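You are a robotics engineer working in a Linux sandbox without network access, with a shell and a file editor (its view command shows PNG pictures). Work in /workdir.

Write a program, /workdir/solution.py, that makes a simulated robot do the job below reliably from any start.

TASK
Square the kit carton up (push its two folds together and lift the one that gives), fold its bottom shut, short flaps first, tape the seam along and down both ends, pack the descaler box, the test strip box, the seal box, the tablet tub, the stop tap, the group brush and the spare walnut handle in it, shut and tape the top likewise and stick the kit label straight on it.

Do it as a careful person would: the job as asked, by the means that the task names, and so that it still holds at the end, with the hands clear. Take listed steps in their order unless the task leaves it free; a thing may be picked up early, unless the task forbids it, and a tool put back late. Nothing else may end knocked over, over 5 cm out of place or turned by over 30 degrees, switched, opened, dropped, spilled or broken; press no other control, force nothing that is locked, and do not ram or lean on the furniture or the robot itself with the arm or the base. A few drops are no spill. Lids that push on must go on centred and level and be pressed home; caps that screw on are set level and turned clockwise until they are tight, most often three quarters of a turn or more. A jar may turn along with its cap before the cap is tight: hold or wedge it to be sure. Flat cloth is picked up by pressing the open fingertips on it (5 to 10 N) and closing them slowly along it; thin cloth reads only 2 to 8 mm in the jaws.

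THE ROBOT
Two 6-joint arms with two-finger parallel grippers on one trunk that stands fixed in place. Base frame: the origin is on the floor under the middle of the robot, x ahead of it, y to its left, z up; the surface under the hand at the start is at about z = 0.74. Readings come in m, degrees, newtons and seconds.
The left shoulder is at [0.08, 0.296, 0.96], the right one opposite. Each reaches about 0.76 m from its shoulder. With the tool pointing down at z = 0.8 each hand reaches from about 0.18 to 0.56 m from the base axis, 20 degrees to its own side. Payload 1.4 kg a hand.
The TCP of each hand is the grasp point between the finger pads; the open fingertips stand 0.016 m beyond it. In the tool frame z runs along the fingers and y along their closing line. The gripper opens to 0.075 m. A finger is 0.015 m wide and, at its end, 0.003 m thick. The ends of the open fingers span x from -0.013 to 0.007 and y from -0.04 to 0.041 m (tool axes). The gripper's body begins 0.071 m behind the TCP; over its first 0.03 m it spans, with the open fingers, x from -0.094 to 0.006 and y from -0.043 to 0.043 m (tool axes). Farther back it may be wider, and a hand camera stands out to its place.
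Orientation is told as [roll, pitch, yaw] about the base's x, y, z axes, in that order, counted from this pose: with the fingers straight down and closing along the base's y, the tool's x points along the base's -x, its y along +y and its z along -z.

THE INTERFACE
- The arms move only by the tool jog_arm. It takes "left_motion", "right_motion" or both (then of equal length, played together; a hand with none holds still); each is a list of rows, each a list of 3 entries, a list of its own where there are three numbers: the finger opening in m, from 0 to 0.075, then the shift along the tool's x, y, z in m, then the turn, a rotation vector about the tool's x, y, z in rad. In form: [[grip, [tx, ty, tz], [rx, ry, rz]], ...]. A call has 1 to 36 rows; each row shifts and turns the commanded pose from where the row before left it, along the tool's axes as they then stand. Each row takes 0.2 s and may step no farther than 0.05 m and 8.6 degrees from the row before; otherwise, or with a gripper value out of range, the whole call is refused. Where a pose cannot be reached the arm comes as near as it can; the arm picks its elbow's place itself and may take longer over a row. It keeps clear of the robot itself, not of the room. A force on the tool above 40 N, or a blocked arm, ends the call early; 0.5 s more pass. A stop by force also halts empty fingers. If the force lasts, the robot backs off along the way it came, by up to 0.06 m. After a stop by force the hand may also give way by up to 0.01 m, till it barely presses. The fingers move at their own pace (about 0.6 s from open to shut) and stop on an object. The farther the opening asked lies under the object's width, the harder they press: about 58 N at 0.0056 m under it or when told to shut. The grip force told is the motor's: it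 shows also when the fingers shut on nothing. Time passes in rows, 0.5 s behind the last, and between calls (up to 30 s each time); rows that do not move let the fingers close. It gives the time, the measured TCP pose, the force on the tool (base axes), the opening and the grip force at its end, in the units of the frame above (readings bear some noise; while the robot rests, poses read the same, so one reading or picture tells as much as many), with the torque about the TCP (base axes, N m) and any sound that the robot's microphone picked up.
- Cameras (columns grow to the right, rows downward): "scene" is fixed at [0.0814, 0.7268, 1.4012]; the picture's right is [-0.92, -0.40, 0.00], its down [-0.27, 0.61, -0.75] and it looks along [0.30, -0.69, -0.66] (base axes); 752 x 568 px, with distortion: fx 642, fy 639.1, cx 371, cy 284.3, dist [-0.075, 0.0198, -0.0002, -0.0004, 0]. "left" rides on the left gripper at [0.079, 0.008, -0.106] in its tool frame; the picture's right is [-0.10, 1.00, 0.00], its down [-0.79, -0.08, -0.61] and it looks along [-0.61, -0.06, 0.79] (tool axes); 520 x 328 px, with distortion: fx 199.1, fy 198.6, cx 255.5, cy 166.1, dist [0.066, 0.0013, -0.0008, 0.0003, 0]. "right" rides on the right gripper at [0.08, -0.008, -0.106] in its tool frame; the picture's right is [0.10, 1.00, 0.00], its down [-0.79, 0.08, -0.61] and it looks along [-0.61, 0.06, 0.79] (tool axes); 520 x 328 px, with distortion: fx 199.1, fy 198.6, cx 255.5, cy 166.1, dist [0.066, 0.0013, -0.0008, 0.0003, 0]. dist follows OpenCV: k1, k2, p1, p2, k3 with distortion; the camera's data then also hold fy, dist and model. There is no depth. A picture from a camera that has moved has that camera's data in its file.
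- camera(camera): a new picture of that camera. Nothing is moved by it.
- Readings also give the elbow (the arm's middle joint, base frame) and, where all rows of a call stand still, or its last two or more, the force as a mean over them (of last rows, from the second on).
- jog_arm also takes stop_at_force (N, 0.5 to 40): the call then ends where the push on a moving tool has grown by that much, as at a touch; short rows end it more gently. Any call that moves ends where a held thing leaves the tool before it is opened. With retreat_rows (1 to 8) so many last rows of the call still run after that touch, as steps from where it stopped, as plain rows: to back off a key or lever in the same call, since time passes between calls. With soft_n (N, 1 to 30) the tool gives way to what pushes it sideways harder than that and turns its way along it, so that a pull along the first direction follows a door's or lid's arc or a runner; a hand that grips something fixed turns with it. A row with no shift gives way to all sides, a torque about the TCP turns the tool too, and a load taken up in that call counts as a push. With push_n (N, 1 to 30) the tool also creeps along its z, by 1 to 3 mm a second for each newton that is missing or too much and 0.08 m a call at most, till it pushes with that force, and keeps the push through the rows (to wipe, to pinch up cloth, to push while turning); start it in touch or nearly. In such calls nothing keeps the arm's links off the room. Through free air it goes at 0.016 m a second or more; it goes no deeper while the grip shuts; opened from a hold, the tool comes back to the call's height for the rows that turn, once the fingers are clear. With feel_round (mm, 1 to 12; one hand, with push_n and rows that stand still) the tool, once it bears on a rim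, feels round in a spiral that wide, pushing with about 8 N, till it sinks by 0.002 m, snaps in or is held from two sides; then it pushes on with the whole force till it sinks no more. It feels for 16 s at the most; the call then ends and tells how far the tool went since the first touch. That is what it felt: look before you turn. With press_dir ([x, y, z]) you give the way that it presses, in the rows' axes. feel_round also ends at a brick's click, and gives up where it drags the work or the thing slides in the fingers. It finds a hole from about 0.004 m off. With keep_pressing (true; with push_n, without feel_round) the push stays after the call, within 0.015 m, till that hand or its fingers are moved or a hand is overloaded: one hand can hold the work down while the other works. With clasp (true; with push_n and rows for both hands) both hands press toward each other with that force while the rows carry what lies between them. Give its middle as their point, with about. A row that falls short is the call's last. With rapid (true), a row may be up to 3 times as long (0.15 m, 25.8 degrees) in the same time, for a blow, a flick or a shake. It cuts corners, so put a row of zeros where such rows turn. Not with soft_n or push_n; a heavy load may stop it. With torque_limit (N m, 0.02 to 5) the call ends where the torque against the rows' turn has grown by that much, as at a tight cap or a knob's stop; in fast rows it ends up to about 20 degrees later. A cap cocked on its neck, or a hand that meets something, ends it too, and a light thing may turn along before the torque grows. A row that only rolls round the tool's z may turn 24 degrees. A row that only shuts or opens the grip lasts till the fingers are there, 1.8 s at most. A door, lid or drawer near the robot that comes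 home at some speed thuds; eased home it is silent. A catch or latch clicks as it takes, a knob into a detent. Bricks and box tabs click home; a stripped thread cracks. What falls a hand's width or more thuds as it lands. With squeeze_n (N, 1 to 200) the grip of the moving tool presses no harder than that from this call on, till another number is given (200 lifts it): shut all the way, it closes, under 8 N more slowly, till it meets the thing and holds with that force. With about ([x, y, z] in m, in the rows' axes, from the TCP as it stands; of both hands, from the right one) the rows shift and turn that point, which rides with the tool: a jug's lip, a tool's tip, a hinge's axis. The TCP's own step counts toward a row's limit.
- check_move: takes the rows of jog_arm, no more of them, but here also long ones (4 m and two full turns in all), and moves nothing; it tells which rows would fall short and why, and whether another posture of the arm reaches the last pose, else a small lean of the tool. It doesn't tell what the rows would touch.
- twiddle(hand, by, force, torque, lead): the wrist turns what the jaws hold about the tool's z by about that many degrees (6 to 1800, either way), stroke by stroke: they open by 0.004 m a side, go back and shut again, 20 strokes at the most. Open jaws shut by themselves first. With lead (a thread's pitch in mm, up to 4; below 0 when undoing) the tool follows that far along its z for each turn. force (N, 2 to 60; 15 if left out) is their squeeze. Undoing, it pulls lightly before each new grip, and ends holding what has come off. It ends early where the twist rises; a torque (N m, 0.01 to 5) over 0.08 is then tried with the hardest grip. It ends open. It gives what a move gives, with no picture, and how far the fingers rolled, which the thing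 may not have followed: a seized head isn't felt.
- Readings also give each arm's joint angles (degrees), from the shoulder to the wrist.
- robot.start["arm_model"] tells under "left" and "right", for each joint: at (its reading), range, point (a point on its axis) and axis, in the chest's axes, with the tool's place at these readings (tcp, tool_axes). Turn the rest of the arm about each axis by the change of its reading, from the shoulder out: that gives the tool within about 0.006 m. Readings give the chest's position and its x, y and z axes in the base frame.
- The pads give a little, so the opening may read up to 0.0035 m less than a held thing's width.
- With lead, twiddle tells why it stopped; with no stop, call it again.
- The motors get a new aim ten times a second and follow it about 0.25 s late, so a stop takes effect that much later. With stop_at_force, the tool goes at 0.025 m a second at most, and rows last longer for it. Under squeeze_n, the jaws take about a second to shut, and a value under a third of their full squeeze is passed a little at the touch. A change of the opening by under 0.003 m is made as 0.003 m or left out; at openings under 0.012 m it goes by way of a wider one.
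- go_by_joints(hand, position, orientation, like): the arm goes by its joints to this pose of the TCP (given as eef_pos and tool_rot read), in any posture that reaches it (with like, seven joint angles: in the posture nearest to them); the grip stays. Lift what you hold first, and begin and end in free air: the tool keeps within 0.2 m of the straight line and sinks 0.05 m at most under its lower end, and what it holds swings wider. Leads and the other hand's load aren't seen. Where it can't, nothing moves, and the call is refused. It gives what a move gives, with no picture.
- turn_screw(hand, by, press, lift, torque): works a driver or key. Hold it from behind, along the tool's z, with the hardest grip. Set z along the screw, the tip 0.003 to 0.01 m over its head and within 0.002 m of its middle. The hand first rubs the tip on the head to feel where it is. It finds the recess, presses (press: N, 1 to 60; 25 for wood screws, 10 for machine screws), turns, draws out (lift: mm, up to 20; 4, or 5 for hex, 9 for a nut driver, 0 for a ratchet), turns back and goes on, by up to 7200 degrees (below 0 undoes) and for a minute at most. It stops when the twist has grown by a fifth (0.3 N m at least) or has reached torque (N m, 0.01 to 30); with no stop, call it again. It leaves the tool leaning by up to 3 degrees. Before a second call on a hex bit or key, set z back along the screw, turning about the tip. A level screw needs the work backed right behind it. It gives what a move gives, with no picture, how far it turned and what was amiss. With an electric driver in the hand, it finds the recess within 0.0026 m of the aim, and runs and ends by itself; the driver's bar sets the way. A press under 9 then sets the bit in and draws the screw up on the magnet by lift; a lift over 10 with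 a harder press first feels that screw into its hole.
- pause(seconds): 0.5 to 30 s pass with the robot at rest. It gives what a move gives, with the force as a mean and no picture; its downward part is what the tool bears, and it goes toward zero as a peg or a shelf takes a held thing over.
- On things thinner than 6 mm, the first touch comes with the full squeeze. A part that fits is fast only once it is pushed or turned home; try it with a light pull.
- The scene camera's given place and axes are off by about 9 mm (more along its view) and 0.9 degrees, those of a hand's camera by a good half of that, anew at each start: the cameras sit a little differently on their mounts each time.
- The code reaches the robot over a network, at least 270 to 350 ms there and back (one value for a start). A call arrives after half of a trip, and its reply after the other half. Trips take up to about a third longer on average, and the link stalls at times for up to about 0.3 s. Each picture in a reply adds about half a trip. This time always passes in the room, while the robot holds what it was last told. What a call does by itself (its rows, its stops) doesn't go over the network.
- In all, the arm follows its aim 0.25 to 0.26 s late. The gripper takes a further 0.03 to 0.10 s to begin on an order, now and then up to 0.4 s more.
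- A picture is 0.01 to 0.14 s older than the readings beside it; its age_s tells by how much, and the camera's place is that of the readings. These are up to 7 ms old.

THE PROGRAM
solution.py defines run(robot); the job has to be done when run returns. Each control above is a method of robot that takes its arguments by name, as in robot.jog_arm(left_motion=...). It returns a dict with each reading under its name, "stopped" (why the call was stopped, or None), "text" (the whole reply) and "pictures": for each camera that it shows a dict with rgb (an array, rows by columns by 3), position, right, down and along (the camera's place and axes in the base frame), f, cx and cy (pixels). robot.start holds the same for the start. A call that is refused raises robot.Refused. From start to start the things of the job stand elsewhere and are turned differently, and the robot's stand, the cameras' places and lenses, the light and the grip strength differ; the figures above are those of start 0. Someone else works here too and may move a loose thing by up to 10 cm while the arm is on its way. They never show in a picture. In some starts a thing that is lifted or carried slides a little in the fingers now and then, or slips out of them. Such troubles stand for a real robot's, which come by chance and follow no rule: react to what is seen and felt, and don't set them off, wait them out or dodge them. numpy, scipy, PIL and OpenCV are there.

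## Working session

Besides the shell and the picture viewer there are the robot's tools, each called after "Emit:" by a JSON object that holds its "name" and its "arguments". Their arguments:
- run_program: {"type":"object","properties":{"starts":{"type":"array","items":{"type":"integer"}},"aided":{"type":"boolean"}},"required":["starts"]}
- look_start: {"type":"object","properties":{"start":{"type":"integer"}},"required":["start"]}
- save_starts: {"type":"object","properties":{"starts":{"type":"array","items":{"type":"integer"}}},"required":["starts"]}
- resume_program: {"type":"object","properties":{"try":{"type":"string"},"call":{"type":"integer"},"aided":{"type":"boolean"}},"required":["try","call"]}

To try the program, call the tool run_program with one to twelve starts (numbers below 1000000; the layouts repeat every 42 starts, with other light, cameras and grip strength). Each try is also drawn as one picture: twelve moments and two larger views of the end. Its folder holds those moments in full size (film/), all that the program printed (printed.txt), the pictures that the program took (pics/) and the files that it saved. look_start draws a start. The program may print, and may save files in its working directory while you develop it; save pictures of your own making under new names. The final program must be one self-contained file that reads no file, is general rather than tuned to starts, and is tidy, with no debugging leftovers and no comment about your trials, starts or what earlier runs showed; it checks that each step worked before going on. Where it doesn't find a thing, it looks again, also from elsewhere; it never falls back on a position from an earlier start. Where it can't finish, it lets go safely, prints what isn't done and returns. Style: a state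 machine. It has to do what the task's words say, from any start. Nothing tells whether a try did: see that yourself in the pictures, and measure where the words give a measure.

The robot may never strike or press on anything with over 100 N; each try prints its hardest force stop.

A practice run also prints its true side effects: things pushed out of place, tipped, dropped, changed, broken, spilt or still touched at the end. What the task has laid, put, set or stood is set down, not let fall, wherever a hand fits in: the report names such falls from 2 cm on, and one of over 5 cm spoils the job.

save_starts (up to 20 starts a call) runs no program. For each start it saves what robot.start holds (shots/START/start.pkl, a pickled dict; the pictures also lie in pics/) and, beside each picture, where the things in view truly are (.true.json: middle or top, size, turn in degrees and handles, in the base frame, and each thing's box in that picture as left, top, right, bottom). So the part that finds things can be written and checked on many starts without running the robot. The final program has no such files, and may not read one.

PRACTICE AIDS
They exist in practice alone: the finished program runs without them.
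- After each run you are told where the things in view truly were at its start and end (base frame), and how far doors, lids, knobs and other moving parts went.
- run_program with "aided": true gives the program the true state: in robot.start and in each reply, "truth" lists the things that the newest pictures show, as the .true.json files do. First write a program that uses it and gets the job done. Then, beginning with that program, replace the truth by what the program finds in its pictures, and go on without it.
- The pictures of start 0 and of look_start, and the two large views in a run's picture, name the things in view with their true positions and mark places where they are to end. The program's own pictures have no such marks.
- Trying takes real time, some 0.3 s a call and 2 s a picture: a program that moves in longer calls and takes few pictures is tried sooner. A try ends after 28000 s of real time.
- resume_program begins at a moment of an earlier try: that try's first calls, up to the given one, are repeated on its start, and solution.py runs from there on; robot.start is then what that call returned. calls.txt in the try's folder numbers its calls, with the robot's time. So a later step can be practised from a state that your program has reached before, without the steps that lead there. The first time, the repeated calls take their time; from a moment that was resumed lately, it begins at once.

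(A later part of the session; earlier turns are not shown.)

```bash
cd /workdir && cat src/job.py src/dev.py src/devtail.py exp/g5.py exp/g6.py
```

```text
# ---------------------------------------------------------------- the job, state by state

class Job(Labeller):
    """Each state does a step, checks it and names the next state."""

    def __init__(self, robot):
        super().__init__(robot)
        self.to_do = ["square the carton", "fold and tape the bottom", "pack the items", "tape the top",
                      "stick the label straight on", "put the tape gun back"]
        self.troubles = 0

    def survey(self):
        pictures = self.calibrate()
        carton, agreement = flat_carton(pictures, self.on_the_table)
        if agreement < 0.8:
            raise Trouble("the carton was not found")
        self.seek(self.leaflet, self.label, self.gun, *self.items, pictures=pictures)
        self.carton, self.gun_home = carton, (self.gun.at, self.gun.yaw)
        self.plan_bench()
        return self.clear

    def plan_bench(self):
        """Chooses where to square the carton, and marks the parts of the table that the work needs."""
        def paths(flat):
            clasps = self.roll_plan(replace(flat, skew=90.0), 0.38)[0][:9:4]
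            return {self.left: [pin_pose(flat, 0.005, 0), stop_pose(flat, 0.025)] + [clasp_pose(self.left, *at) for at in clasps],
                    self.right: [fork_pose(flat, skew, 0.01)[0] for skew in (2, 136)] + [clasp_pose(self.right, *at) for at in clasps]}
        places = [Carton(on_table(place), place[2]) for place in
                  product(np.arange(0.39, 0.47, 0.01), np.arange(-0.02, 0.15, 0.02), (-90, -96, -102))]
        fixed = [self.label.block(), self.leaflet.block()]
        places = [flat for flat in places if self.on_the_table(pin_pose(flat, 0.02, 0).tip)
                  and min(distance_to(rim(flat.block()), obstacle).min() for obstacle in fixed) > 0.012]
        self.bench, _ = self.easiest(places, paths, lambda flat: abs(flat.at[1]) / 8 + abs(flat.at[0] - 0.42) / 8 - (flat.yaw + 90) / 2000,
                                     without=["carton", self.gun, *self.items])
        if self.bench is None:
            raise Trouble("no room to square the carton")
        self.keep_out = [grown(self.carton.block(), 0.02), grown(self.bench.block(), 0.02), block(vec(0.39, 0), 0, (0.19, 0.82, 0.1)),
                         block(self.bench.at - 0.01 * X, 0, (0.14, 0.68, 0.1)), block(vec(0.41, 0), 0, (0.36, 0.4, 0.1))]

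    def clear(self):
        self.stow_gun()
        self.put_aside(self.keep_out)
        return self.place_flat

    def stow_gun(self):
        """Lays the tape gun out of the way, turned so that it can be taken up ready for use."""
        gun = self.gun
        ready = lambda at, yaw: self.grasp_ease(self.right, gun, gun_grasp(gun), at, yaw) > 0.02
        if ready(gun.at, gun.yaw) and min(distance_to(outline(gun, gun.at, gun.yaw), zone).min() for zone in self.keep_out) > -0.01:
            return
        places = sorted(self.free_places(gun, np.arange(0.24, 0.46, 0.02), np.arange(-0.68, -0.45, 0.02), range(20, 71, 10), self.keep_out),
                        key=lambda place: norm(place[0] - gun.at) + abs(place[1] - 40) / 300)
        if not self.carry(self.right, gun, places, lambda: self.plain_gun_grasps(gun.at, gun.yaw), ready):
            raise Trouble("no place for the tape gun")

    def plain_gun_grasps(self, at, yaw):
        """Grasps with the camera behind the gun. Those that lean over its roll hold the handle higher up."""
        grasps = [grasp_of(self.gun, 180, lean, slide=-0.008 * (lean > 0)) for lean in (-15, -5, -25, 8, 13, 18)]
        grasps = [Grasp(grasp.pose + 0.011 * (grasp.pose.R[0, 2] < 0) * Z, 0.06) for grasp in grasps]
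        return [grasp for grasp in grasps if self.grasp_ease(self.right, self.gun, grasp, at, yaw) > 0.005]

    def place_flat(self):
        self.see_carton(free_skew=True)
        if self.carton.skew < 15 and (norm(self.carton.at - self.bench.at) > 0.017 or abs(self.carton.yaw - self.bench.yaw) > 5):
            self.slide(self.bench)
            return self.place_flat
        return self.loosen if self.carton.skew < 15 else self.square

    def loosen(self):
        if not self.break_open():
            return self.place_flat
        self.see_carton(replace(self.carton, skew=10.0), free_skew=True)
        return self.square

    def square(self):
        self.push_square()
        self.see_carton(*(replace(self.carton, skew=skew) for skew in (92.0, 50.0, 8.0)), free_skew=True)
        return self.stand_up if self.carton.skew > 75 else self.place_flat

    def stand_up(self):
        self.roll()
        self.see_carton(free_skew=True)
        return self.fold_short_flaps

    def spots(self, azimuths):
        near = self.edges[0][0] + 0.105
        spots = [replace(self.carton.moved(x, y, azimuth - 180.0), skew=90.0)
                 for x, y, azimuth in product(np.arange(0.36, 0.48, 0.01), np.arange(-0.04, 0.05, 0.02), azimuths) if x > near]
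        others = [thing.block() for thing in self.standing_about()]
        return [spot for spot in spots if min(distance_to(rim(block(spot.at, spot.yaw, (0.25, 0.18, 0))), other).min() for other in others) > 0.015]

    def fold_short_flaps(self):
        def paths(carton):
            return self.each(lambda hand: [short_pinch(hand, carton, 0.04)] + [short_push(hand, carton, fold) for fold in (0, 90, 135)] + [astride(hand, carton, depth, 0.06) for depth in (-0.08, 0.0)])
        self.steer(self.easiest(self.spots(range(105, 131, 5)), paths, lambda carton: -carton.yaw / 1000 - 0.05, without=["carton"])[0])
        self.see_carton(free_skew=not self.carton.shut)
        self.fold_short()
        return self.crease_short_flaps

    def crease_short_flaps(self):
        self.see_carton(replace(self.carton, skew=90.0))
        self.crease_short()
        return self.bend_long_flaps

    def bend_long_flaps(self):
        """Bends the far long flap, then the near one. One that springs right back has met a short flap."""
        def pinches(carton):
            return {self.left: [long_pinch(carton, side, fold, depth) for side in (1, -1) for fold, depth in ((0, -0.03), (50, 0.03), (27, -0.035))]}
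        self.see_carton(free_folds=True)
        spots = self.spots(range(120, 151, 5))
        if self.carton.folds[2] < 15:
            self.bend_long(-1, 48, self.easiest(spots, pinches, lambda carton: norm(carton.at - self.carton.at) / 10, without=["carton"])[0])
            self.see_carton(free_folds=True)
        if self.carton.folds[2] < 15:
            return self.crease_short_flaps
        self.bend_long(1, 52, self.taping_spot(spots))
        return self.press_long_flaps

    def press_long_flaps(self):
        self.see_carton(free_folds=True)
        if not self.press_long():
            return self.press_long_flaps
        self.see_carton()
        return self.take_gun

    def take_gun(self):
        return self.tape_seam if self.take_up(self.right, self.gun, gun_grasp(self.gun)) else self.take_gun

    def tape_seam(self):
        self.draw_tape()
        return self.lay_gun

    def lay_gun(self):
        self.park(self.left)
        self.set_down(self.right, *self.right.taken_from)
        return self.check_tape

    def check_tape(self):
        pictures = self.see_carton(*(replace(self.carton, folds=(fold, 90.0) * 2) for fold in (90.0, 50.0)))
        if self.carton.folds[0] < 90 or not self.tape_holds(pictures):
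            return self.take_gun
        self.done("tape the top" if self.carton.shut else "fold and tape the bottom")
        return self.face_carton if self.carton.shut else self.turn_over

    def turn_over(self):
        def paths(carton):
            return self.each(lambda hand: [clasp_pose(hand, *at) for at in self.roll_plan(carton, 0.38)[0][:13:4]])
        carton = self.carton
        if carton.standing and carton.shut:
            return self.pack
        if self.ease(paths(carton), ["carton"]) < 0.005:
            self.slide(self.easiest(self.spots([90]), paths, lambda spot: norm(spot.at - carton.at) / 10, without=["carton"])[0])
        else:
            self.roll()
        self.see_carton()
        return self.turn_over

    def pack(self):
        thing = next((thing for name in SLOTS for thing in self.standing_about() if thing.name == name), None)
        if thing is None:
            return self.fold_short_flaps
        self.put_in(thing)
        return self.pack

    def face_carton(self):
        """Turns the shut carton so that the right hand can lay the label along it."""
        def paths(carton):
            return {self.left: [wiping_pose(carton, -0.05, 0.0)] * 2, self.right: [laying_pose(carton, height) for height in (0.01, 0.12)]}
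        if self.ease(paths(self.carton), ["carton"]) > 0.02:
            return self.take_label
        self.slide(self.easiest(self.spots([85]), paths, lambda spot: norm(spot.at - self.carton.at) / 10, without=["carton"])[0])
        self.see_carton()
        return self.face_carton

    def take_label(self):
        self.park(self.left)
        self.look_for(self.right, self.label)
        self.peel_label()
        return self.stick_label

    def stick_label(self):
        self.lay_label()
        self.wipe_label()
        return self.check_label

    def check_label(self):
        values, agreement = self.label_fit(self.see_carton())
        print('label', values, agreement, self.carton.yaw)
        if agreement < 0.5:
            return self.take_label
        if abs(wrap(values[2] - self.carton.yaw - 90)) < 5:
            self.done("stick the label straight on")
        return self.return_gun

    def return_gun(self):
        gun, (at, yaw) = self.gun, self.gun_home
        if norm(gun.at - at) > 0.025 or abs(wrap(gun.yaw - yaw)) > 15:
            places = [(at + vec(x, y, 0), yaw) for x, y in ((0, 0), (0, -0.015), (0.015, 0), (-0.015, 0), (0, 0.015))]
            if not self.carry(self.right, gun, places, lambda: self.plain_gun_grasps(gun.at, gun.yaw)):
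                raise Trouble("no way to put the tape gun back")
            self.look_for(self.right, gun)
            return self.return_gun
        self.done("put the tape gun back")
        return self.withdraw

    def withdraw(self):
        self.park(self.left, self.right)
        return None

    def recover(self):
        """Frees the hands after a step has gone wrong, finds what was lost and takes the step up again."""
        lost = []
        for hand in self.hands.values():
            hand.restart()
            if hand.holds and not hand.holds[0].fills(hand.gap):
                lost.append(hand.holds[0])
                hand.holds, hand.held, hand.load = None, NO_BALLS, (0.0, np.zeros(3))
            if not hand.holds:
                self.set_grip(hand, min(hand.gap + 0.02, OPEN))
            if self.room(hand, hand.q)[0] < 0.02:
                self.move(hand, hand.aim.ahead(-0.03) + 0.03 * Z, step=0.01)
        for hand in self.hands.values():
            if hand.holds:
                self.set_down(hand, *hand.taken_from)
        self.seek(*lost)
        if self.carton is not None:
            self.see_carton(free_skew=not self.carton.shut)
        return self.interrupted

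    def done(self, part):
        self.to_do = [other for other in self.to_do if other != part]

    def step(self, state):
        try:
            return state()
        except (Trouble, self.robot.Refused) as trouble:
            print(f"Trouble in {state.__name__}: {trouble}")
            self.troubles += 1
            if state != self.recover:
                self.interrupted = state
            return self.recover


def rim(obstacle):
    """Points round a block's foot."""
    middle, axes, half = obstacle
    line = np.linspace(-1, 1, 30)
    return middle + np.array([point for k in line for point in ((k, -1, 0), (k, 1, 0), (-1, k, 0), (1, k, 0))]) * half @ axes.T


import builtins, sys, pickle, os, traceback, time
_log = open("log.txt", "w", buffering=1)
def print(*a, **k):
    builtins.print(*a, **k, file=_log)
np.set_printoptions(suppress=True,linewidth=200,precision=4)
def start_no(): return int(os.path.basename(os.getcwd()).split('start')[-1].split('_')[0])
TRUTH={};FRESH=set();NCALL=[0]
def show(rig,tag="",*hands):
    s=f"{NCALL[0]} {rig.reply['time_s']:.0f}s {tag}"
    for h in hands:
        P=h.pose;s+=f" | {h.name[0]} {P.p.round(3)} off{((P.p-h.aim.p)*1000).round(0).astype(int)} {angle_between(P.R,h.aim.R):.0f}d g{h.gap*1000:.0f}"
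    print(s,rig.heard.strip(),parts());rig.heard=""
def theta():
    w=[TRUTH[n]['now'] if 'back' not in n else 180-TRUTH[n]['now'] for n in FRESH if n.endswith(' wall')]
    return w[0] if w else None
def parts():
    T=TRUTH;s=""
    if 'kit carton' in FRESH: t=T['kit carton'];s+=f"y{t['yaw']:.0f} t{t['tilt']:.0f} "
    if theta() is not None: s+=f"th={theta():.0f} "
    for n in sorted(FRESH):
        if 'flap' in n and abs(T[n]['now'])>=2: s+="".join(w[0] for w in n.split()[2:4])+f"={T[n]['now']:.0f} "
    return s
_rec=open("rec.pkl","wb");_take=Rig.take
def _dtake(self,reply):
    NCALL[0]+=1
    if 'truth' in reply: FRESH.clear();FRESH.update(t['name'] for t in reply['truth']);TRUTH.update({t['name']:t for t in reply['truth']})
    if 'out of reach' in reply['text']: print('!!',[l[:150] for l in reply['text'].split('\n') if 'out of reach' in l])
    r=_take(self,reply)
    pickle.dump(dict(n=NCALL[0],state={h.name:(h.pose.p,h.pose.R,h.aim.p,h.aim.R,h.torque) for h in self.hands.values()},**{k:v for k,v in reply.items() if k not in('pictures','text')}),_rec);_rec.flush()
    return r
Rig.take=_dtake
_play=Rig.play
def _dplay(self,paths,**o):
    for h,P in paths.items():
        k=[h.arm.reach(p) for p in P];i=int(np.argmin(k))
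        if k[i]<-4: print('!! reach',NCALL[0],h.name,i,len(P),round(k[i],1),P[i].p.round(3),None if k[i]==-50 else h.arm.inverse(P[i]).round())
    return _play(self,paths,**o)
Rig.play=_dplay
def dump_pictures(pics,name):
    pickle.dump([dict(p.__dict__) for p in pics],open(name,'wb'))
import types as _t
_M=sys.modules['sol']=_t.ModuleType('sol')
for _n,_c in list(globals().items()):
    if isinstance(_c,type) and _c.__module__==__name__: _c.__module__='sol';setattr(_M,_n,_c)
TN={'tape gun':'blue tape gun','label':'kit label'}
def thing_err(t):
    g=TRUTH.get(TN.get(t.name,t.name))
    if not g or t.at is None: return '?'
    e=(t.at-vec(*(g.get('handles') or [g['centre']])[0]))[:2]*1000
    return f"{e[0]:.0f},{e[1]:.0f},{wrap(t.yaw-g['yaw'],180)*(len(t.yaws)>1):.0f}"+(f" TILT{g['tilt']}" if g['tilt']>8 else '')
def carton_err(c):
    W=np.array([p[0] for p in c.panels()[::3]]);E=[]
    for n in ('kit carton','kit carton left wall','kit carton right wall','kit carton back wall'):
        if n in FRESH: d=W-TRUTH[n]['centre'];E.append(d[norm(d).argmin()]*1000)
    return f"{I(c.at[:2])} y{c.yaw:.0f} s{c.skew:.0f} f{c.folds[0]:.0f}/{c.folds[2]:.0f} err {np.mean(E,0).round().astype(int)} max {norm(E).max():.0f}" if E else f'{c.values} ?'
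def _wrap(cls,name,after):
    f=getattr(cls,name)
    def g(self,*a,**k):
        r=f(self,*a,**k);after(self,r,*a,**k);return r
    g.__name__=name;setattr(cls,name,g)
_fitted=Carton.fitted;LASTFIT=[]
def _dfit(self,pictures,**free):
    r=_fitted(self,pictures,**free);LASTFIT[:]=[pictures,r[1]];return r
Carton.fitted=_dfit
_see=Watcher.see_carton
def _dsee(self,*e,**free):
    ex=e or (self.carton,)
    try: return _see(self,*e,**free)
    finally:
        print(f"{NCALL[0]} SEE q{LASTFIT[1]:.2f} n{len(LASTFIT[0])}",carton_err(self.carton),parts())
        pickle.dump(dict(pics=[dict(p.__dict__) for p in LASTFIT[0]],expected=[c.__dict__ for c in ex],got=self.carton.__dict__,free=free,truth={n:TRUTH[n] for n in FRESH}),open(f'see_{NCALL[0]}.pkl','wb'))
Watcher.see_carton=_dsee
def _spot(self,r,t,pics,*a):
    if len(pics)<=2 or not r:
        print(f"{NCALL[0]} spot {t.name[-10:]} {r} q{t.agreement:.2f} {thing_err(t)}")
        if len(pics)<=2: pickle.dump(dict(pics=[dict(p.__dict__) for p in pics],name=t.name,truth={n:TRUTH[n] for n in FRESH}),open(f'spot_{NCALL[0]}.pkl','wb'))
_wrap(Watcher,'spot',_spot)
_wrap(Carrier,'take_up',lambda s,r,h,t,g:print(f"{NCALL[0]} took {r} {h.name[0]} z{g.pose.R[:,2].round(1)} tw{g.twist:.0f} gap{h.gap*1000:.0f}"))
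_sd=Carrier.set_down
def _dsd(self,h,*a):
    t=h.holds[0];_sd(self,h,*a);print(f"{NCALL[0]} set {t.at[:2].round(2)} {thing_err(t)}",self.heard.strip());self.heard=''
Carrier.set_down=_dsd
for _n in 'slide break_open push_square roll steer fold_short crease_short bend_long press_long'.split():
    _wrap(Folder,_n,lambda s,r,*a,_n=_n,**k:show(s,_n))
def snapshot(job,state):
    d={k:v for k,v in job.__dict__.items() if k not in('robot','reply','interrupted')}
    pickle.dump((d,state,NCALL[0],dict(TRUTH)),open(f'state_{NCALL[0]}_{state}.pkl','wb'))
def drive(robot,stop=None,resume=None,first=None,limit=60,troubles=4):
    job=Job(robot);state=job.survey
    if resume:
        if isinstance(resume,dict): resume=resume[start_no()]
        import glob
        d,name,NCALL[0],T=pickle.load(open(glob.glob('/workdir/runs/%s_start%d/state_%d_*.pkl'%(resume[0],start_no(),resume[1]))[-1],'rb'));TRUTH.update(T)
        for new,old in zip([job.gun,job.label,job.leaflet]+job.items,[d['gun'],d['label'],d['leaflet']]+d['items']):
            old.__dict__.update({k:v for k,v in new.__dict__.items() if k not in('at','yaw')})
        job.__dict__.update(d);state=getattr(job,first or name)
    for _ in range(limit):
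        if not state: break
        print(f"== {NCALL[0]} {job.reply['time_s']:.0f}s {state.__name__}");snapshot(job,state.__name__)
        if state.__name__==stop: break
        was=state.__name__;state=job.step(state)
        if job.troubles>=troubles: break
        if was=='survey': print('edges',job.edges,'bench',job.bench.values[:3],carton_err(job.carton),[thing_err(t) for t in job.standing_about()])
    return job
_wrap(Folder,'pin_down',lambda s,r,o,h:print(f'{NCALL[0]} pin {o:.3f} h{r*1000:.1f} off',((s.left.pose.p-s.left.aim.p)*1000).round().astype(int)))


def true_roller(rig):
    g=TRUTH.get('blue tape gun')
    if 'blue tape gun' not in FRESH or not g.get('handles'): return None
    G=rig.right.pose.R@rig.right.holds[1].pose.R.T;hp=vec(*g['handles'][0]);a=unit(G@vec(0.0937,0.0177,0));b=unit(vec(*g['centre'])-hp)
    return hp+Rot.from_rotvec(np.cross(a,b)).as_matrix()@G@(ROLLER-0.029*Z)
I=lambda v:' '.join(f'{x*1000:.0f}' for x in v)
_slog=open('stroke.txt','w',buffering=1)
def _stroke(s,r,along,up,pitch,push=0,down=0,pressing=None):
    print=lambda *a:builtins.print(*a,file=_slog)
    t=true_roller(s.rig);t='' if t is None else 'true '+I(seam_axes(s.carton)@(t-s.carton.top))
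    w=TRUTH.get('kit carton') if 'kit carton' in FRESH else None
    c=I(seam_axes(s.carton)@(vec(*w['centre'])-s.carton.panels()[0][0])) if w and norm(vec(*w['centre'])-s.carton.panels()[0][0])<.08 else I(seam_axes(s.carton)@(vec(*w['centre'])-s.carton.panels()[6][0])) if w else ''
    print(NCALL[0],f"[{I((along,up))}] a{pitch:.0f} H{push:.0f} V{down:.0f} at {I(r)} {t} g{s.rig.right.gap*1000:.0f} C {c}",s.rig.reply.get('heard') or '')
_wrap(Stroke,'to',_stroke)
def look_ends(job):
    if "DRY" in globals(): return
    c=job.carton
    for h in job.hands.values():
        if h.holds: continue
        P=[view_of(c.top-h.arm.side*0.1*c.along-0.02*Z,d,c.yaw+(0 if h.name=='left' else 180)+a,e,dip=26) for d in(.2,.16) for a in(0,-20,20,-40,40) for e in(40,50,30,60)]
        p,_=job.easiest(range(len(P)),lambda k:{h:[P[k]]},lambda k:k/2000,gap=OPEN);job.swing(h,P[p].opened(OPEN));job.pause(.5)
        cv2.imwrite(f'end_{NCALL[0]}_{h.name}.png',job.picture(h).rgb[::-1,::-1,::-1]);job.park(h)

def _confirm(t,r,p):
    print(f"{NCALL[0]} conf {t.name[-10:]} {r} q{t.agreement:.2f} {thing_err(t)}")
    if not r: pickle.dump(dict(pics=[dict(p.__dict__)],name=t.name,at=(t.at,t.yaw),truth={n:TRUTH[n] for n in FRESH}),open(f'conf_{NCALL[0]}.pkl','wb'))
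_wrap(Thing,'confirm',_confirm)
def _inside(s,r,t,at,yaw):
    g=TRUTH.get(t.name);c=s.carton;A=np.array([c.along,c.across,Z])
    print(NCALL[0],'inside',t.name[-10:],f'q{s.fit[1]:.2f} seen',I(A[:2]@(on_table(s.fit[0])-at)),'true',(I(A@(vec(*g['centre'])-at)),round(wrap(g['yaw']-yaw)),g['tilt']) if t.name in FRESH else '?',s.heard.strip());s.heard=''
    pickle.dump(dict(pics=[dict(LASTPIC[0].__dict__)],name=t.name,at=(at,yaw),carton=c.__dict__,truth={n:TRUTH[n] for n in FRESH}),open(f'in_{NCALL[0]}.pkl','wb'))
_wrap(Packer,'lies_off',_inside)
LASTPIC=[None]
_wrap(Watcher,'picture',lambda s,r,*a:LASTPIC.__setitem__(0,r))
_lg=Carrier.let_go
def _dlg(s,h,gap):
    if h.holds and s.carton.shut: show(s,'let go',h)
    _lg(s,h,gap)
Carrier.let_go=_dlg
def _note(s,tag):
    g=TRUTH.get('kit label')
    if tag not in('wiped','peel_label','lay_label'):
        c=s.carton;A=np.array([c.along,c.across,Z]);o=c.middle+SHORT_HINGE*Z
        return print(NCALL[0],tag,*[f"{I(A@(h.pose.tip-o))} g{h.gap*1000:.0f} |" for h in s.hands.values()],parts().split('t90')[-1])
    if g: print(NCALL[0],tag,g['centre'],g['yaw'],g['foot_top_z'],parts()[:30],I(s.left.pose.p-s.left.aim.p))
Rig.note=_note
def _th(s,r,p):
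    print(NCALL[0],'tape',r,[''.join('.T'[int(v)] for v in V) for V in s.tape_votes],parts())
    pickle.dump(dict(pics=[dict(p.__dict__) for p in s.tape_pictures],expected=[],got=s.carton.__dict__,free={},truth={n:TRUTH[n] for n in FRESH}),open(f'tape_{NCALL[0]}.pkl','wb'))
    cv2.imwrite(f'end_{NCALL[0]}.png',np.hstack([p.rgb[::-1,::-1,::-1] for p in s.tape_pictures[-2:]]));del s.tape_pictures
if 'DRY' not in globals(): _wrap(Taper,'tape_holds',_th)
for _n in 'peel_label lay_label'.split(): _wrap(Labeller,_n,lambda s,r,_n=_n:s.note(_n))

_run=run
def run(robot):
    import traceback
    try: _run(robot)
    except Exception: print(traceback.format_exc()[-900:])
def run(robot):
    job=drive(robot)
    print('to do',job.to_do)
def run(robot):
    job=drive(robot,resume={0:('081',314),2:('081',289),9:('081',331)},stop='take_gun',troubles=2,limit=10)
```

```bash
cd /workdir && cat src/things.py; sed -n 1,166p src/camera.py | head -170; cat lib.py | head -60; cat lg.sh d.sh mk.sh
```

```text
# ---------------------------------------------------------------- finding things in pictures

# Tones of the materials as log red/green, log blue/green and log green, less those of the table.
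TONES = {"table": [(0, 0, 0), (-0.02, -0.01, -0.6), (0.1, 0.03, 0.1)],
         "green": [(-0.3, -0.26, -0.3), (-0.5, -0.36, -0.9), (-0.15, -0.17, -0.2)],
         "blue": [(-0.1, 0.62, -0.5), (-0.12, 0.48, -0.9)],
         "yellow": [(0.5, -0.95, 0), (0.5, -0.85, -0.7)],
         "orange": [(0.95, -0.53, -0.4), (0.97, -0.55, -1.1)],
         "cardboard": [(0.56, -0.22, -0.3), (0.54, -0.25, -1.1)],
         "brass": [(0.48, -0.52, -0.5), (0.25, -0.55, -0.7)],
         "tape": [(0.73, -0.5, -0.45)],
         "red": [(1.3, 0.02, -0.8)],
         "walnut": [(0.88, -0.16, -1.0)],
         "black": [(0.3, 0.1, -1.2), (0.25, 0.05, -2.0)],
         "white": [(0.35, 0.12, 0.35), (0.34, 0.05, 0.05)],
         "grey": [(0.33, 0.05, -0.45)]}
MATERIALS = list(TONES) + ["hidden"]
TONE_WEIGHTS = np.float32([1, 1, 0.3])


def tones(picture):
    logs = np.log(cv2.GaussianBlur(picture.rgb.astype(np.float32), (0, 0), 0.7) + 8)
    return np.dstack([logs[..., 0] - logs[..., 1], logs[..., 2] - logs[..., 1], logs[..., 1]])


def grid(xs, ys, height=0.0):
    return np.stack(np.broadcast_arrays(xs[:, None], ys[None], TABLE + height), -1)


def table_tone(pictures):
    """The table's tone in the pictures of one camera."""
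    points = grid(np.arange(0.3, 0.62, 0.01), np.arange(-0.5, 0.5, 0.01))
    seen = np.vstack([picture.sample(tones(picture), points)[picture.sample(1 - picture.hidden, points) > 0]
                      for picture in pictures])
    green = seen[(seen[:, 0] - 0.5 * seen[:, 1] < -0.05) & (seen[:, 1] < 0.1) & (seen[:, 2] > 3.8)]
    return np.median(green, 0) if len(green) > 50 else vec(-0.34, -0.15, 5.05)


def classify(picture, table):
    """Gives each pixel the number of its material."""
    picture.hide_stand()
    own = (tones(picture) - np.float32(table)) * TONE_WEIGHTS
    known = np.float32(sum(TONES.values(), [])) * TONE_WEIGHTS
    numbers = np.repeat(np.arange(len(TONES)), [len(some) for some in TONES.values()])
    picture.labels = np.uint8(numbers[(own @ known.T - (known ** 2).sum(1) / 2).argmax(-1)])
    picture.labels[picture.hidden > 0] = MATERIALS.index("hidden")


def showing(picture, *materials):
    return np.isin(picture.labels, [MATERIALS.index(name) for name in materials])


def evidence(picture, materials, others=-0.3):
    """How much each pixel speaks for a thing of these materials. Print on it and its blurred rim count as its own,
    and so does what shows through the carton's opening."""
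    own = cv2.morphologyEx(np.uint8(showing(picture, *materials)), cv2.MORPH_CLOSE, np.ones((5, 5), np.uint8))
    if "cardboard" in materials:
        _, patches, sizes, _ = cv2.connectedComponentsWithStats(1 - (own | picture.hidden))
        own |= (patches > 0) & (sizes[patches, cv2.CC_STAT_AREA] < 0.02 * own.size) & ~showing(picture, "table", "white")
    rim = (cv2.dilate(own, np.ones((3, 3), np.uint8)) > 0) & (others > -0.5)
    worth = np.select([picture.hidden > 0, own > 0, showing(picture, "table"), rim], [0, 1, -1, 1], others)
    return cv2.GaussianBlur(np.float32(worth), (0, 0), 1.0)


def slab(x0, x1, half, z0, z1):
    return np.array([[x, y, z] for x in (x0, x1) for y in (-half, half) for z in (z0, z1)])


def disc(x, y, radius, z0, z1):
    return np.array([vec(x, y, z) + radius * heading(a) for a in range(0, 360, 20) for z in (z0, z1)])


class Window:
    """The part of a picture round some convex parts, enlarged, with what each pixel is worth."""

    def __init__(self, picture, parts, worth):
        self.picture = picture
        pixels, depths = picture.project(np.vstack(parts))
        margin = 0.03 * picture.focus[0] / max(depths.min(), 0.05)
        self.corner = np.maximum(pixels.min(0) - margin, 0)
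        extent = np.maximum(np.minimum(pixels.max(0) + margin, picture.rgb.shape[1::-1]) - self.corner, 1)
        self.zoom = np.clip(300 / extent.max(), 1, 4)
        cut = lambda image: cv2.warpAffine(image, self.zoom * np.c_[np.eye(2), -self.corner], (extent * self.zoom).astype(int))
        self.shown = cut(np.float32(picture.hidden == 0)) * (depths.min() > 0.03)
        self.seen = float(np.vdot(self.cover(parts), self.shown))
        whole = cv2.contourArea(cv2.convexHull(np.float32(pixels))) * self.zoom ** 2
        self.share = min(1.0, self.seen / max(min(whole, sum(map(cv2.contourArea, self.outlines(parts))) / 256), 1))
        self.worth = cut(worth(picture)) if self.seen > 100 else None

    def outlines(self, parts):
        return [cv2.convexHull(np.clip((self.picture.project(part)[0] - self.corner) * self.zoom * 16, -1e5, 1e5).astype(np.int32))
                for part in parts]

    def cover(self, parts):
        mask = np.zeros(self.shown.shape, np.float32)
        for outline in self.outlines(parts):
            cv2.fillConvexPoly(mask, outline, 1, cv2.LINE_8, 4)
        return mask


def fit_outline(parts_of, values, steps, pictures, materials, others=-0.3):
    """Changes the values, in ever smaller steps, till the outline of parts_of(values) lies on the materials.
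    Returns them with the agreement (1 at best) and with how many whole views of it there are."""
    values, steps = vec(*values), vec(*steps)
    windows = [Window(picture, parts_of(values), lambda picture: evidence(picture, materials, others)) for picture in pictures]
    windows = sorted((window for window in windows if window.worth is not None),
                     key=lambda window: -window.seen * window.share / window.zoom ** 2)[:6]
    if not windows:
        return values, 0.0, 0.0

    def score(values):
        parts = parts_of(values)
        return sum(float(np.vdot(window.cover(parts), window.worth)) / window.zoom ** 2 for window in windows)

    best = score(values)
    for size in (1, 0.5, 0.25, 0.12):
        for _ in range(8):
            before = best
            for step in np.diag(steps * size)[steps > 0]:
                for sign in (1, -1):
                    other = score(values + sign * step)
                    if other > best:
                        best, values = other, values + sign * step
                        break
            if best == before:
                break
    seen = [float(np.vdot(window.cover(parts_of(values)), window.shown)) for window in windows]
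    return (values, best / sum(max(now, window.seen) / window.zoom ** 2 for now, window in zip(seen, windows)),
            sum(window.share for window in windows))


@dataclass(eq=False)
class Thing:
    """A rigid thing, known by the outline of its convex parts in their materials. Its axes stand on the table.
    It is gripped across its y, at `hold` (x and the fingertips' height), where it is `width` wide."""
    name: str
    materials: list
    parts: list
    size: tuple
    others: float = -0.3
    yaws: range = range(0, 360, 15)
    offset: np.ndarray = 0.0
    leaning: float = 0.0
    hold: tuple = (0.0, 0.005)
    width: float = 0.0
    squeeze: float = 10.0
    weight: float = 0.4
    balls: np.ndarray = None
    at: np.ndarray = None
    yaw: float = 0.0
    misses: int = 0

    def fills(self, gap):
        return 0.55 * self.width < gap < self.width + 0.008

    def placed(self, values):
        return [on_table(values) + part @ turn(Z, values[2]).T for part in self.parts]

    def block(self):
        middle, axes, half = block(self.at + turn(Z, self.yaw) @ (self.offset + np.zeros(3)), self.yaw, self.size)
        return middle, axes @ turn(X, -self.leaning), half

    def guesses(self, pictures, near, within, allowed):
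        """The likeliest places and turns: where the parts' tops show their materials, with something else round them."""
        cell = 0.004 if self.size[0] < 0.2 else 0.008
        half = int(np.abs(np.vstack(self.parts)[:, :2]).max() * 1.42 / cell) + 5
        xs, ys = (np.arange(-within - half * cell, within + half * cell, cell) + middle for middle in near[:2])
        images = [evidence(picture, self.materials, -1.0) for picture in pictures]
        maps = []
        for part in self.parts:
            points = grid(xs, ys, np.median(part[:, 2]) if self.size[2] < 0.1 else 0.0)
            views = np.array([picture.sample(image, points) * (unit(picture.place - points)[..., 2] > 0.5)
                              for picture, image in zip(pictures, images)])
            maps.append(np.float32(views.sum(0) / (np.abs(views).sum(0) + 0.3)))
        found, barred = [], ~allowed(grid(xs[half:-half], ys[half:-half]))
        for yaw in self.yaws:
            feet = np.zeros((len(self.parts), 2 * half + 1, 2 * half + 1), np.uint8)
            for foot, part in zip(feet, self.parts):
                outline = ((part @ turn(Z, yaw).T)[:, 1::-1] / cell + half) * 16
                cv2.fillConvexPoly(foot, cv2.convexHull(outline.astype(np.int32)), 1, cv2.LINE_8, 4)
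            ring = cv2.dilate(feet.max(0), np.ones((9, 9), np.uint8)) - cv2.dilate(feet.max(0), np.ones((3, 3), np.uint8))
            match = sum(cv2.matchTemplate(seen, np.float32(foot / feet.sum() - ring / ring.sum() / len(maps)), cv2.TM_CCORR)
                        for seen, foot in zip(maps, feet))
            match[barred] = -9
            i, j = np.unravel_index(match.argmax(), match.shape)
            found.append((match[i, j], xs[i + half], ys[j + half], yaw))
        found.sort(reverse=True)
        return [found[0][1:]] + [guess[1:] for guess in found if abs(wrap(guess[3] - found[0][3])) > 60][:1]

    def fit(self, pictures, guess):
        steps = (0.004, 0.004, min(6.0, 0.5 / self.size[0]) * (len(self.yaws) > 1))
        return fit_outline(self.placed, guess, steps, pictures, self.materials, self.others)

    def find(self, pictures, near, within, allowed):
        """Looks for the thing round a place; tells whether it was seen."""
        fits = [self.fit(pictures, guess) for guess in self.guesses(pictures, near, within, allowed)]
        values, self.agreement, views = max(fits, key=lambda fit: fit[1] * min(fit[2], 1))
        if self.agreement < 0.33 or views < 0.6 or not allowed(on_table(values)):
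            return False
        self.at, self.yaw = on_table(values), wrap(values[2])
        return True

    def confirm(self, picture):
        """Whether a close picture shows the thing about where it is known to be; if so, the place is made exact."""
        values, self.agreement, views = self.fit([picture], vec(*self.at[:2], self.yaw))
        if self.agreement < 0.45 or views < 0.2 or norm(on_table(values) - self.at) > 0.012 or abs(values[2] - self.yaw) > 12:
            return False
        self.at, self.yaw = on_table(values), values[2]
        return True


def box_thing(name, material, length, width, height):
    return Thing(name, [material], [slab(-length / 2, length / 2, width / 2, 0, height)], (length, width, height),
                 others=-0.1, yaws=range(0, 180, 15), hold=(0.0, height - 0.018), width=width, squeeze=8.0)


def kit_items():
    return [box_thing("descaler box", "green", 0.095, 0.048, 0.034),
            box_thing("test strip box", "orange", 0.075, 0.034, 0.022),
            box_thing("seal box", "yellow", 0.06, 0.05, 0.026),
            Thing("tablet tub", ["blue"], [disc(0, 0, 0.026, 0.03, 0.039)], (0.052, 0.052, 0.039),
                  others=-0.6, yaws=range(1), hold=(0.0, 0.018), width=0.052),
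            Thing("stop tap", ["brass", "red"], [slab(-0.026, 0.026, 0.0105, 0, 0.021), slab(-0.019, 0.019, 0.005, 0.03, 0.036)],
                  (0.052, 0.024, 0.036), others=0.0, yaws=range(0, 180, 15), width=0.022, squeeze=20.0, weight=1.0),
            Thing("group brush", ["black"], [slab(-0.0635, 0.04, 0.006, 0.001, 0.012), slab(0.04, 0.0635, 0.009, 0, 0.026)],
                  (0.127, 0.022, 0.03), others=0.6, hold=(0.01, 0.003), width=0.013, squeeze=20.0),
            Thing("spare walnut handle", ["walnut"], [slab(-0.0575, 0.01, 0.013, 0.002, 0.026), slab(0.01, 0.042, 0.009, 0.005, 0.023),
                                                      slab(0.042, 0.0575, 0.004, 0.01, 0.018)],
                  (0.115, 0.032, 0.028), others=0.6, hold=(-0.008, 0.005), width=0.03, squeeze=20.0)]


def tools():
    facing = range(-135, -44, 9)
    leaflet = np.vstack([slab(-0.21, 0.21, 0.096, 0, 0), slab(-0.21, 0.21, 0, 0.265, 0.265) + 0.07 * Y])
    gun_balls = np.array([[x, 0, 0.029, 0.018] for x in (-0.05, -0.02, 0.01, 0.04)]
                         + [[x, y, 0.029, 0.032] for x, y in ((0.075, 0.005), (0.19, -0.018), (0.228, -0.024))]
                         + [[0.135 + 0.03 * cos(a), 0.027 + 0.03 * sin(a), 0.029, 0.032] for a in range(0, 360, 60)])
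    return [Thing("tape gun", ["blue"], [slab(-0.06, 0.06, 0.011, 0.014, 0.044), disc(0.135, 0.027, 0.037, 0.05, 0.055)],
                  (0.307, 0.125, 0.058), others=-0.6, offset=vec(0.094, 0.018, 0),
                  hold=(0.025, 0.008), width=0.022, squeeze=200.0, weight=4.0, balls=gun_balls),
            Thing("label", ["white"], [slab(-0.038, 0.038, 0.057, 0.075, 0.075)], (0.12, 0.148, 0.075),
                  others=-0.8, yaws=facing, offset=0.012 * Y),
            Thing("leaflet", ["white", "grey"], [leaflet], (0.42, 0.17, 0.36), others=0.0, yaws=facing, leaning=25.0)]


def table_edges(pictures):
    """The table's near right and far left corner."""
    xs, ys = np.arange(0.05, 0.9, 0.005), np.arange(-0.5, 0.9, 0.005)
    seen = sum(picture.sample(np.float32(showing(picture, "table")), grid(xs, ys)) for picture in pictures) > 1.5
    near, left = xs[np.argmax(seen.sum(1) > 30)], ys[::-1][np.argmax(seen.sum(0)[::-1] > 25)]
    return vec(near, left - 1.29), vec(near + 0.68, left)


# ---------------------------------------------------------------- the carton

LENGTH, WIDTH, FLAP, BOARD = 0.24, 0.17, 0.086, 0.004
LONG_HINGE, SHORT_HINGE = 0.051, 0.047      # from the walls' middle


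@dataclass(frozen=True, eq=False)
class Carton:
    """The carton's pose and shape. Its long walls run along `yaw`, to the right, and meet the short ones at
    `skew` degrees. Lying, `at` is under the lowest wall's middle; standing, under the tube's middle.
    `folds` tells how far the near, right, far and left flap are folded at the end that is up, or lying, that
    faces the robot. `shut` tells whether the other end is closed."""
    at: np.ndarray
    yaw: float
    skew: float = 2.0
    standing: bool = False
    folds: tuple = (0.0, 0.0, 0.0, 0.0)
    shut: bool = False

    @property
    def along(self):
        return heading(self.yaw)

    @property
    def across(self):
        return heading(self.yaw + 90)

    @property
    def middle(self):
        if self.standing:
            return self.at + (LONG_HINGE + (BOARD / 2 if self.shut else FLAP)) * Z
        return self.at + BOARD * Z + WIDTH / 2 * (cos(self.skew) * self.along + sin(self.skew) * Z)

    @property
< truncated lines 289-318 >
..., fold), (-axis, 90.0 * self.shut)):
                flap = cos(angle) * end + sin(angle) * inward
                panels.append((wall + hinge * end + FLAP / 2 * flap, np.column_stack([way, flap, np.cross(way, flap)]),
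                               vec(length / 2 - 0.002, FLAP / 2, BOARD / 2)))
        return panels

    def parts(self):
        return [middle + CORNERS * half @ axes.T for middle, axes, half in self.panels()]

    def block(self):
        local = (np.vstack(self.parts()) - self.at) @ turn(Z, self.yaw)
        low, high = local.min(0), local.max(0)
        return block(self.at + turn(Z, self.yaw) @ (low + high) / 2, self.yaw, (*(high - low)[:2], high[2]))

    def fitted(self, pictures, free_skew=False, free_folds=False):
        """The carton like this one that suits the pictures best, and how well."""
        steps = (0.008, 0.008, 3.0, 6.0 * free_skew, 10.0 * free_folds, 10.0 * free_folds)
        values, agreement, views = fit_outline(lambda values: self.changed(values).parts(), self.values, steps,
                                               pictures, ["cardboard", "tape"], others=-0.6)
        return self.changed(values), agreement * min(views, 1.0)


def flat_carton(pictures, allowed):
    """Searches the table for the flat carton."""
    sheet = Thing("carton", ["cardboard"], [slab(-0.12, 0.29, 0.135, 0, 0.01)], (0.41, 0.27, 0.01), yaws=range(-135, -44, 6))
    x, y, yaw = sheet.guesses(pictures, vec(0.4, 0), 0.25, allowed)[0]
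    return Carton(on_table((x, y)), yaw).fitted(pictures)


# ---------------------------------------------------------------- cameras and their calibration

HAND_CAMERA = vec(0.08, 0, -0.106)
FINGER_HULL = ((0.017, (-0.013, 0.008), (-0.001, 0.005)), (-0.03, (-0.04, 0.012), (-0.001, 0.02)),
               (-0.075, (-0.09, 0.012), (-0.012, 0.028)))


class Picture:
    """A picture with the lens's distortion taken out. Its camera's place and axes are those told
    until a calibration sets them."""

    def __init__(self, shot, hand=None):
        self.focus, self.centre = vec(shot["f"], shot.get("fy", shot["f"])), vec(shot["cx"], shot["cy"])
        K = np.array([[self.focus[0], 0, self.centre[0]], [0, self.focus[1], self.centre[1]], [0, 0, 1]])
        rgb = np.asarray(shot["rgb"], np.uint8)
        maps = cv2.initUndistortRectifyMap(K, vec(*shot.get("dist", [0] * 5)), None, K, rgb.shape[1::-1], cv2.CV_32FC1)
        self.rgb = cv2.remap(rgb, *maps, cv2.INTER_CUBIC, borderMode=cv2.BORDER_REPLICATE)
        self.hidden = 1 - cv2.remap(np.ones(rgb.shape[:2], np.uint8), *maps, cv2.INTER_NEAREST)
        self.place = vec(*shot["position"])
        self.axes = Rot.from_matrix(np.column_stack([shot["right"], shot["down"], shot["along"]])).as_matrix()
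        self.name, self.mount = "scene", (self.place, self.axes)
        self.labels = None
        if hand is not None:
            p, R = hand.reading.p, hand.reading.R
            self.name, self.q = hand.name, hand.q - GIVE * hand.torque
            self.mount = R.T @ (self.place - p), R.T @ self.axes
            self.hidden[int(0.72 * len(rgb)):] = 1
            for side in (-1, 1):
                finger = [[x, side * (hand.gap / 2 + y), z] for z, xs, ys in FINGER_HULL for x in xs for y in ys]
                outline = cv2.convexHull(self.project(p + np.array(finger) @ R.T)[0].astype(np.int32))
                cv2.fillConvexPoly(self.hidden, outline, 1)
                cv2.polylines(self.hidden, [outline], True, 1, 14)

    def project(self, points):
        """Pixels and depths of points."""
        local = (points - self.place) @ self.axes
        return local[..., :2] / np.maximum(local[..., 2:], 0.01) * self.focus + self.centre, local[..., 2]

    def hide(self, middles, radii):
        """Marks what these balls may cover."""
        pixels, depths = self.project(middles)
        for pixel, depth, radius, distance in zip(pixels, depths, radii, norm(middles - self.place)):
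            if depth > 0.3 * distance:
                size = 1.25 * radius * self.focus[0] * distance / depth ** 2
                cv2.circle(self.hidden, pixel.astype(int).tolist(), int(size) + 2, 1, -1)

    def hide_stand(self):
        """Marks what the robot's own stand covers."""
        pixels = np.dstack(np.meshgrid(*(np.arange(1.5, size, 4) for size in self.rgb.shape[1::-1])))
        rays = np.dstack([(pixels - self.centre) / self.focus, np.ones(pixels.shape[:2])]) @ self.axes.T
        covered = np.any([blocked(self.place, rays, grown(part, 0.006)) for part in STAND[:2]], 0)
        self.hidden |= cv2.resize(np.uint8(covered), self.rgb.shape[1::-1], interpolation=cv2.INTER_NEAREST)

    def sample(self, image, points):
        """An image of this picture's size at a grid of points; 0 outside of it."""
        pixels, depths = self.project(points)
        pixels[depths < 0.03] = -9
        return cv2.remap(image, pixels.astype(np.float32), None, cv2.INTER_LINEAR)

    def features(self):
        """Rays to the picture's features, in the camera's axes, and their looks."""
        grey = cv2.cvtColor(self.rgb, cv2.COLOR_RGB2GRAY)
        points, looks = cv2.SIFT_create(1200, contrastThreshold=0.015).detectAndCompute(grey, 1 - self.hidden)
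        if len(points) < 2:
            return np.zeros((2, 3)), np.zeros((2, 128), np.float32)
        flat = (np.array([point.pt for point in points]) - 0.25 - self.centre) / self.focus
        return unit(np.c_[flat, np.ones(len(flat))]), np.sqrt(looks / looks.sum(1)[:, None])


def match_features(pictures):
    """For the features that two pictures share: both pictures' numbers and both rays."""
    features = [picture.features() for picture in pictures]
    found = []
    for a, (rays_a, looks_a) in enumerate(features):
        for b, (rays_b, looks_b) in enumerate(features[:a]):
            if norm(pictures[a].place - pictures[b].place) < 0.03:
                continue
            likeness = looks_a @ looks_b.T
            i, j = np.arange(len(likeness)), likeness.argmax(1)
            best, mutual = likeness[i, j], likeness.argmax(0)[j] == i
            likeness[i, j] = -1
            good = mutual & (1 - best < 0.64 * (1 - likeness.max(1))) & (norm(rays_a - rays_b[j]) > 0.015)
            if good.sum() >= 6:
                found.append((np.full(good.sum(), a), np.full(good.sum(), b), rays_a[good], rays_b[j[good]]))
    if not found:
        raise Trouble("the pictures have nothing in common")
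    return [np.concatenate(part) for part in zip(*found)]


def epipolar_system(places, axes, matches, scale):
    """Normal equations for shifting and turning each camera so that matched rays meet, and by what they miss."""
    A, B, rays_a, rays_b = matches
    a, b = np.einsum("nij,nj->ni", axes[A], rays_a), np.einsum("nij,nj->ni", axes[B], rays_b)
    length = norm(places[B] - places[A], keepdims=True)
    t = (places[B] - places[A]) / length
    ab, ta, tb = np.cross(a, b), np.cross(t, a), np.cross(t, b)
    size = np.sqrt((ta ** 2 + tb ** 2).sum(1, keepdims=True) + 0.01)
    miss = (t * ab).sum(1, keepdims=True)
    by_shift = (ab - t * miss) / length
    slopes = np.hstack([-by_shift, np.cross(tb, a), by_shift, np.cross(b, ta)]) / size
    miss = (miss / size)[:, 0]
    weight = 0.3 / (1 + (miss / scale) ** 2) / scale
    columns = np.hstack([A[:, None] * 6 + np.arange(6), B[:, None] * 6 + np.arange(6)])
    J = sparse.csr_matrix(((slopes * weight[:, None]).ravel(), columns.ravel(), np.arange(len(miss) + 1) * 12),
                          shape=(len(miss), 6 * len(places)))
    return (J.T @ J).toarray(), J.T @ (weight * miss), miss


class Calibration:
    """How far cameras and arms are from where they are read, in mm and degrees: each camera's shift and turn
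    on its mount, then for each arm its joints' offsets and the TCP's error in a middle posture."""
    SPREAD = np.r_[4, 4, 9, [0.6] * 3, ([3, 3, 6] + [0.4] * 3 + [0.3] * 3 + [3] * 3 + [1.5] * 3) * 2]
    PLACE = {"scene": 0, "left": 6, "right": 21}

    POSTURE = vec(0, 20, 85, 75, 90, 0)

    def __init__(self):
        self.errors = np.zeros(len(self.SPREAD))

    def arm(self, name, errors=None):
        own = (self.errors if errors is None else errors)[self.PLACE[name] + 6:][:9]
        q = self.POSTURE
        return TrueArm(name, own[:6], own[6:] / 1000 + Arm(name).forward(q).p - TrueArm(name, own[:6]).forward(q).p)

    def cameras(self, pictures, errors):
        places, axes = (np.array(part) for part in zip(*(picture.mount for picture in pictures)))
        for name, k in self.PLACE.items():
            own = [i for i, picture in enumerate(pictures) if picture.name == name]
            places[own] += axes[own] @ errors[k:k + 3] / 1000
            axes[own] = axes[own] @ Rot.from_rotvec(errors[k + 3:k + 6], degrees=True).as_matrix()
            if own and name != "scene":
                p, R = self.arm(name, errors).chain(np.array([pictures[i].q for i in own]))[:2]
                places[own], axes[own] = p + np.einsum("nij,nj->ni", R, places[own]), R @ axes[own]
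        return places, axes

    def apply(self, pictures):
        for picture, place, axes in zip(pictures, *self.cameras(pictures, self.errors)):
            picture.place, picture.axes = place, axes

    def fit(self, pictures):
        """Finds the errors from what the pictures share; returns how many matches agree with them."""
        matches = match_features(pictures)
        for scale in np.geomspace(0.08, 0.003, 24):
            places, axes = self.cameras(pictures, self.errors)
            H, g, miss = epipolar_system(places, axes, matches, scale)
            moved = (self.cameras(pictures, self.errors + step) for step in np.eye(len(self.errors)) * 0.01)
            J = np.array([np.c_[p - places, rotvec(R @ axes.transpose(0, 2, 1))].ravel() / 0.01 for p, R in moved])
            self.errors -= np.linalg.solve(J @ H @ J.T + np.diag(self.SPREAD ** -2), J @ g + self.errors / self.SPREAD ** 2)
        self.apply(pictures)
        return (np.abs(miss) < 0.005).sum()


def view_of(target, distance, azimuth, elevation, roll=0.0, dip=14.0):
    """The pose in which a hand's camera looks this way at the target, with the fingers pointing `dip` under it."""
    way = cos(elevation) * heading(azimuth) - sin(elevation) * Z
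    R = turn(way, roll) @ tool_axes(way, -sin(elevation) * heading(azimuth) - cos(elevation) * Z) @ turn(Y, dip)
    return Pose(target - distance * way - R @ HAND_CAMERA, R)


def in_view(pose, points):
    """The share of these points that a hand's camera shows from this pose."""
    down, right, depth = (((points - pose.p) @ pose.R - HAND_CAMERA) @ turn(Y, -37.6)).T * [[-1], [1], [1]]
    eye = pose.p + pose.R @ HAND_CAMERA
    return np.mean((-0.7 * depth < down) & (down < 0.1 * depth) & (np.abs(right) < 1.1 * depth) & ~blocked(eye, points - eye, STAND[0]))


import pickle,sys,time,json,glob,os
for _f in open('/workdir/src/ORDER').read().split(): exec(open(f'/workdir/src/{_f}').read())
np.set_printoptions(suppress=True,linewidth=200,precision=3)
def load_pics(f):
    out=[]
    for d in pickle.load(open(f,'rb')):
        p=Picture.__new__(Picture);p.__dict__.update(d);out.append(p)
    return out
def recs(run):
    f=open(run+'/rec.pkl','rb');o=[]
    while 1:
        try:o.append(pickle.load(f))
        except EOFError:return o
def truths(run,upto=10**9):
    T={}
    for r in recs(run):
        if r['n']<=upto: T.update({t['name']:t for t in r.get('truth',[])})
    return T
def save(name,im): cv2.imwrite(f'/workdir/tmp/{name}.png',np.ascontiguousarray(im[...,::-1]).astype(np.uint8))
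def old_survey(s):
    run=f'/workdir/runs/069_start{s}';Rr=[r for r in recs(run)];P=[]
    for d in pickle.load(open(run+'/survey.pkl','rb')):
        shot=dict(rgb=d['rgb'],f=d['focus'][0],fy=d['focus'][1],cx=d['centre'][0],cy=d['centre'][1],dist=d['dist'],position=d['place'],right=d['axes'][:,0],down=d['axes'][:,1],along=d['axes'][:,2])
        H={h:Hand(h,Rr[1]) for h in HANDS};h=None
        if d['name']!='scene':
            h=H[d['name']];R=d['axes']@d['mount'][1].T;h.reading=Pose(d['place']-R@d['mount'][0],R);h.q=d['q']
        p=Picture(shot,h)
        for o in H.values():
            if o is not h:
                if o.name=='left' or h is None or True: m,r=o.balls(o.arm.solve(Pose(vec(0.27,0.42*o.arm.side,0.99),DOWN)));p.hide(m[0],r)
        P.append(p)
    for n in('scene','left','right'):
        t=table_tone([p for p in P if p.name==n])
        for p in P:
            if p.name==n: classify(p,t)
    return P,truths(run,101)
COL=np.array([(120,200,160),(0,100,0),(0,60,255),(255,255,0),(255,120,0),(170,130,80),(150,150,0),(255,170,120),(255,0,0),(110,40,20),(0,0,0),(255,255,255),(160,160,160),(90,0,90)],np.uint8)
class _R: pass
def fake(s,cls=None):
    """a job that knows layout s from truth"""
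    sys.path.insert(0,'/workdir');from lay import things
    r=_R();r.start=pickle.load(open(f'/workdir/shots/{s}/start.pkl','rb'));J=(cls or Folder)(r);T=things(s)
    c=T['kit carton'];J.carton=Carton(on_table(c['centre']),c['yaw'])
    for t,n in [(J.gun,'blue tape gun'),(J.label,'kit label'),(J.leaflet,'leaflet')]+[(t,t.name) for t in J.items]:
        if n in T: t.at=on_table(T[n].get('handles',[T[n]['centre']])[0]);t.yaw=T[n]['yaw']
    nx={1:.23,2:.23,6:.28,8:.135,14:.23,16:.145}.get(s,.2);J.edges=(vec(nx,-.72),vec(nx+.68,.54))
    return J
def fake2(s):
    J=fake(s,Job);c=J.carton
    if J.gun.at is None: J.gun.at=on_table((J.label.at[0]-0.3,min(c.at[1]-0.43,-0.42)));J.gun.yaw=0
    nx=J.edges[0][0] if s in(1,2,6,8,14,16) else min(J.label.at[0]-0.41,0.28);J.edges=(vec(nx,-.75),vec(nx+.68,.54))
    if J.leaflet.at is None: J.leaflet.at=on_table((nx+.6,.06));J.leaflet.yaw=-90
    return J
def draw(J,zones=()):
    im=np.full((270,420,3),255,np.uint8);px=lambda P:np.int32(np.c_[180-P[:,1]*300,280-P[:,0]*300])
    hull=lambda b:cv2.convexHull(px(rim(b)))
    cv2.rectangle(im,*px(np.array(J.edges)).tolist(),(200,240,220),-1)
    cv2.fillPoly(im,[hull(J.carton.block())],(210,170,120))
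    for z in zones: cv2.polylines(im,[hull(z)],True,(150,150,150))
    for t,col in zip(J.items+[J.label,J.gun,J.leaflet],[(0,130,0),(255,120,0),(220,220,0),(0,80,255),(255,0,0),(0,0,0),(130,50,30),(180,180,180),(60,120,200),(220,220,220)]):
#!/bin/bash
# lg.sh RUN START [from call] [to call]: log without routine lines
awk -v a=${3:-0} -v b=${4:-99999} '{n=($1=="=="?$2:$1)} n+0>0{cur=n+0} cur>=a && cur<=b' /workdir/runs/$1_start$2/log.txt | grep -vE "${X:-conf .* True|took True| set \[|pin -?0}" | cut -c1-${W:-150}
#!/bin/bash
# d.sh START [from-state]: short dry-run log
cd /workdir; python3 dry.py $1 v | sed -n "1p;/ ${2:-survey}\$/,\$p" | grep -E "^==|!!|took|Error|File|Trouble|calls" | cut -c1-${W:-130} | awk '/^==/{printf "%s:%s ",$2,$4;next}{print}'; echo
#!/bin/bash
# usage: mk.sh exp.py  -> solution.py from the parts plus an experiment
cd /workdir; cat $(cat src/ORDER | sed 's#^#src/#') src/dev.py "$@" src/devtail.py > solution.py && python3 -m py_compile solution.py
```

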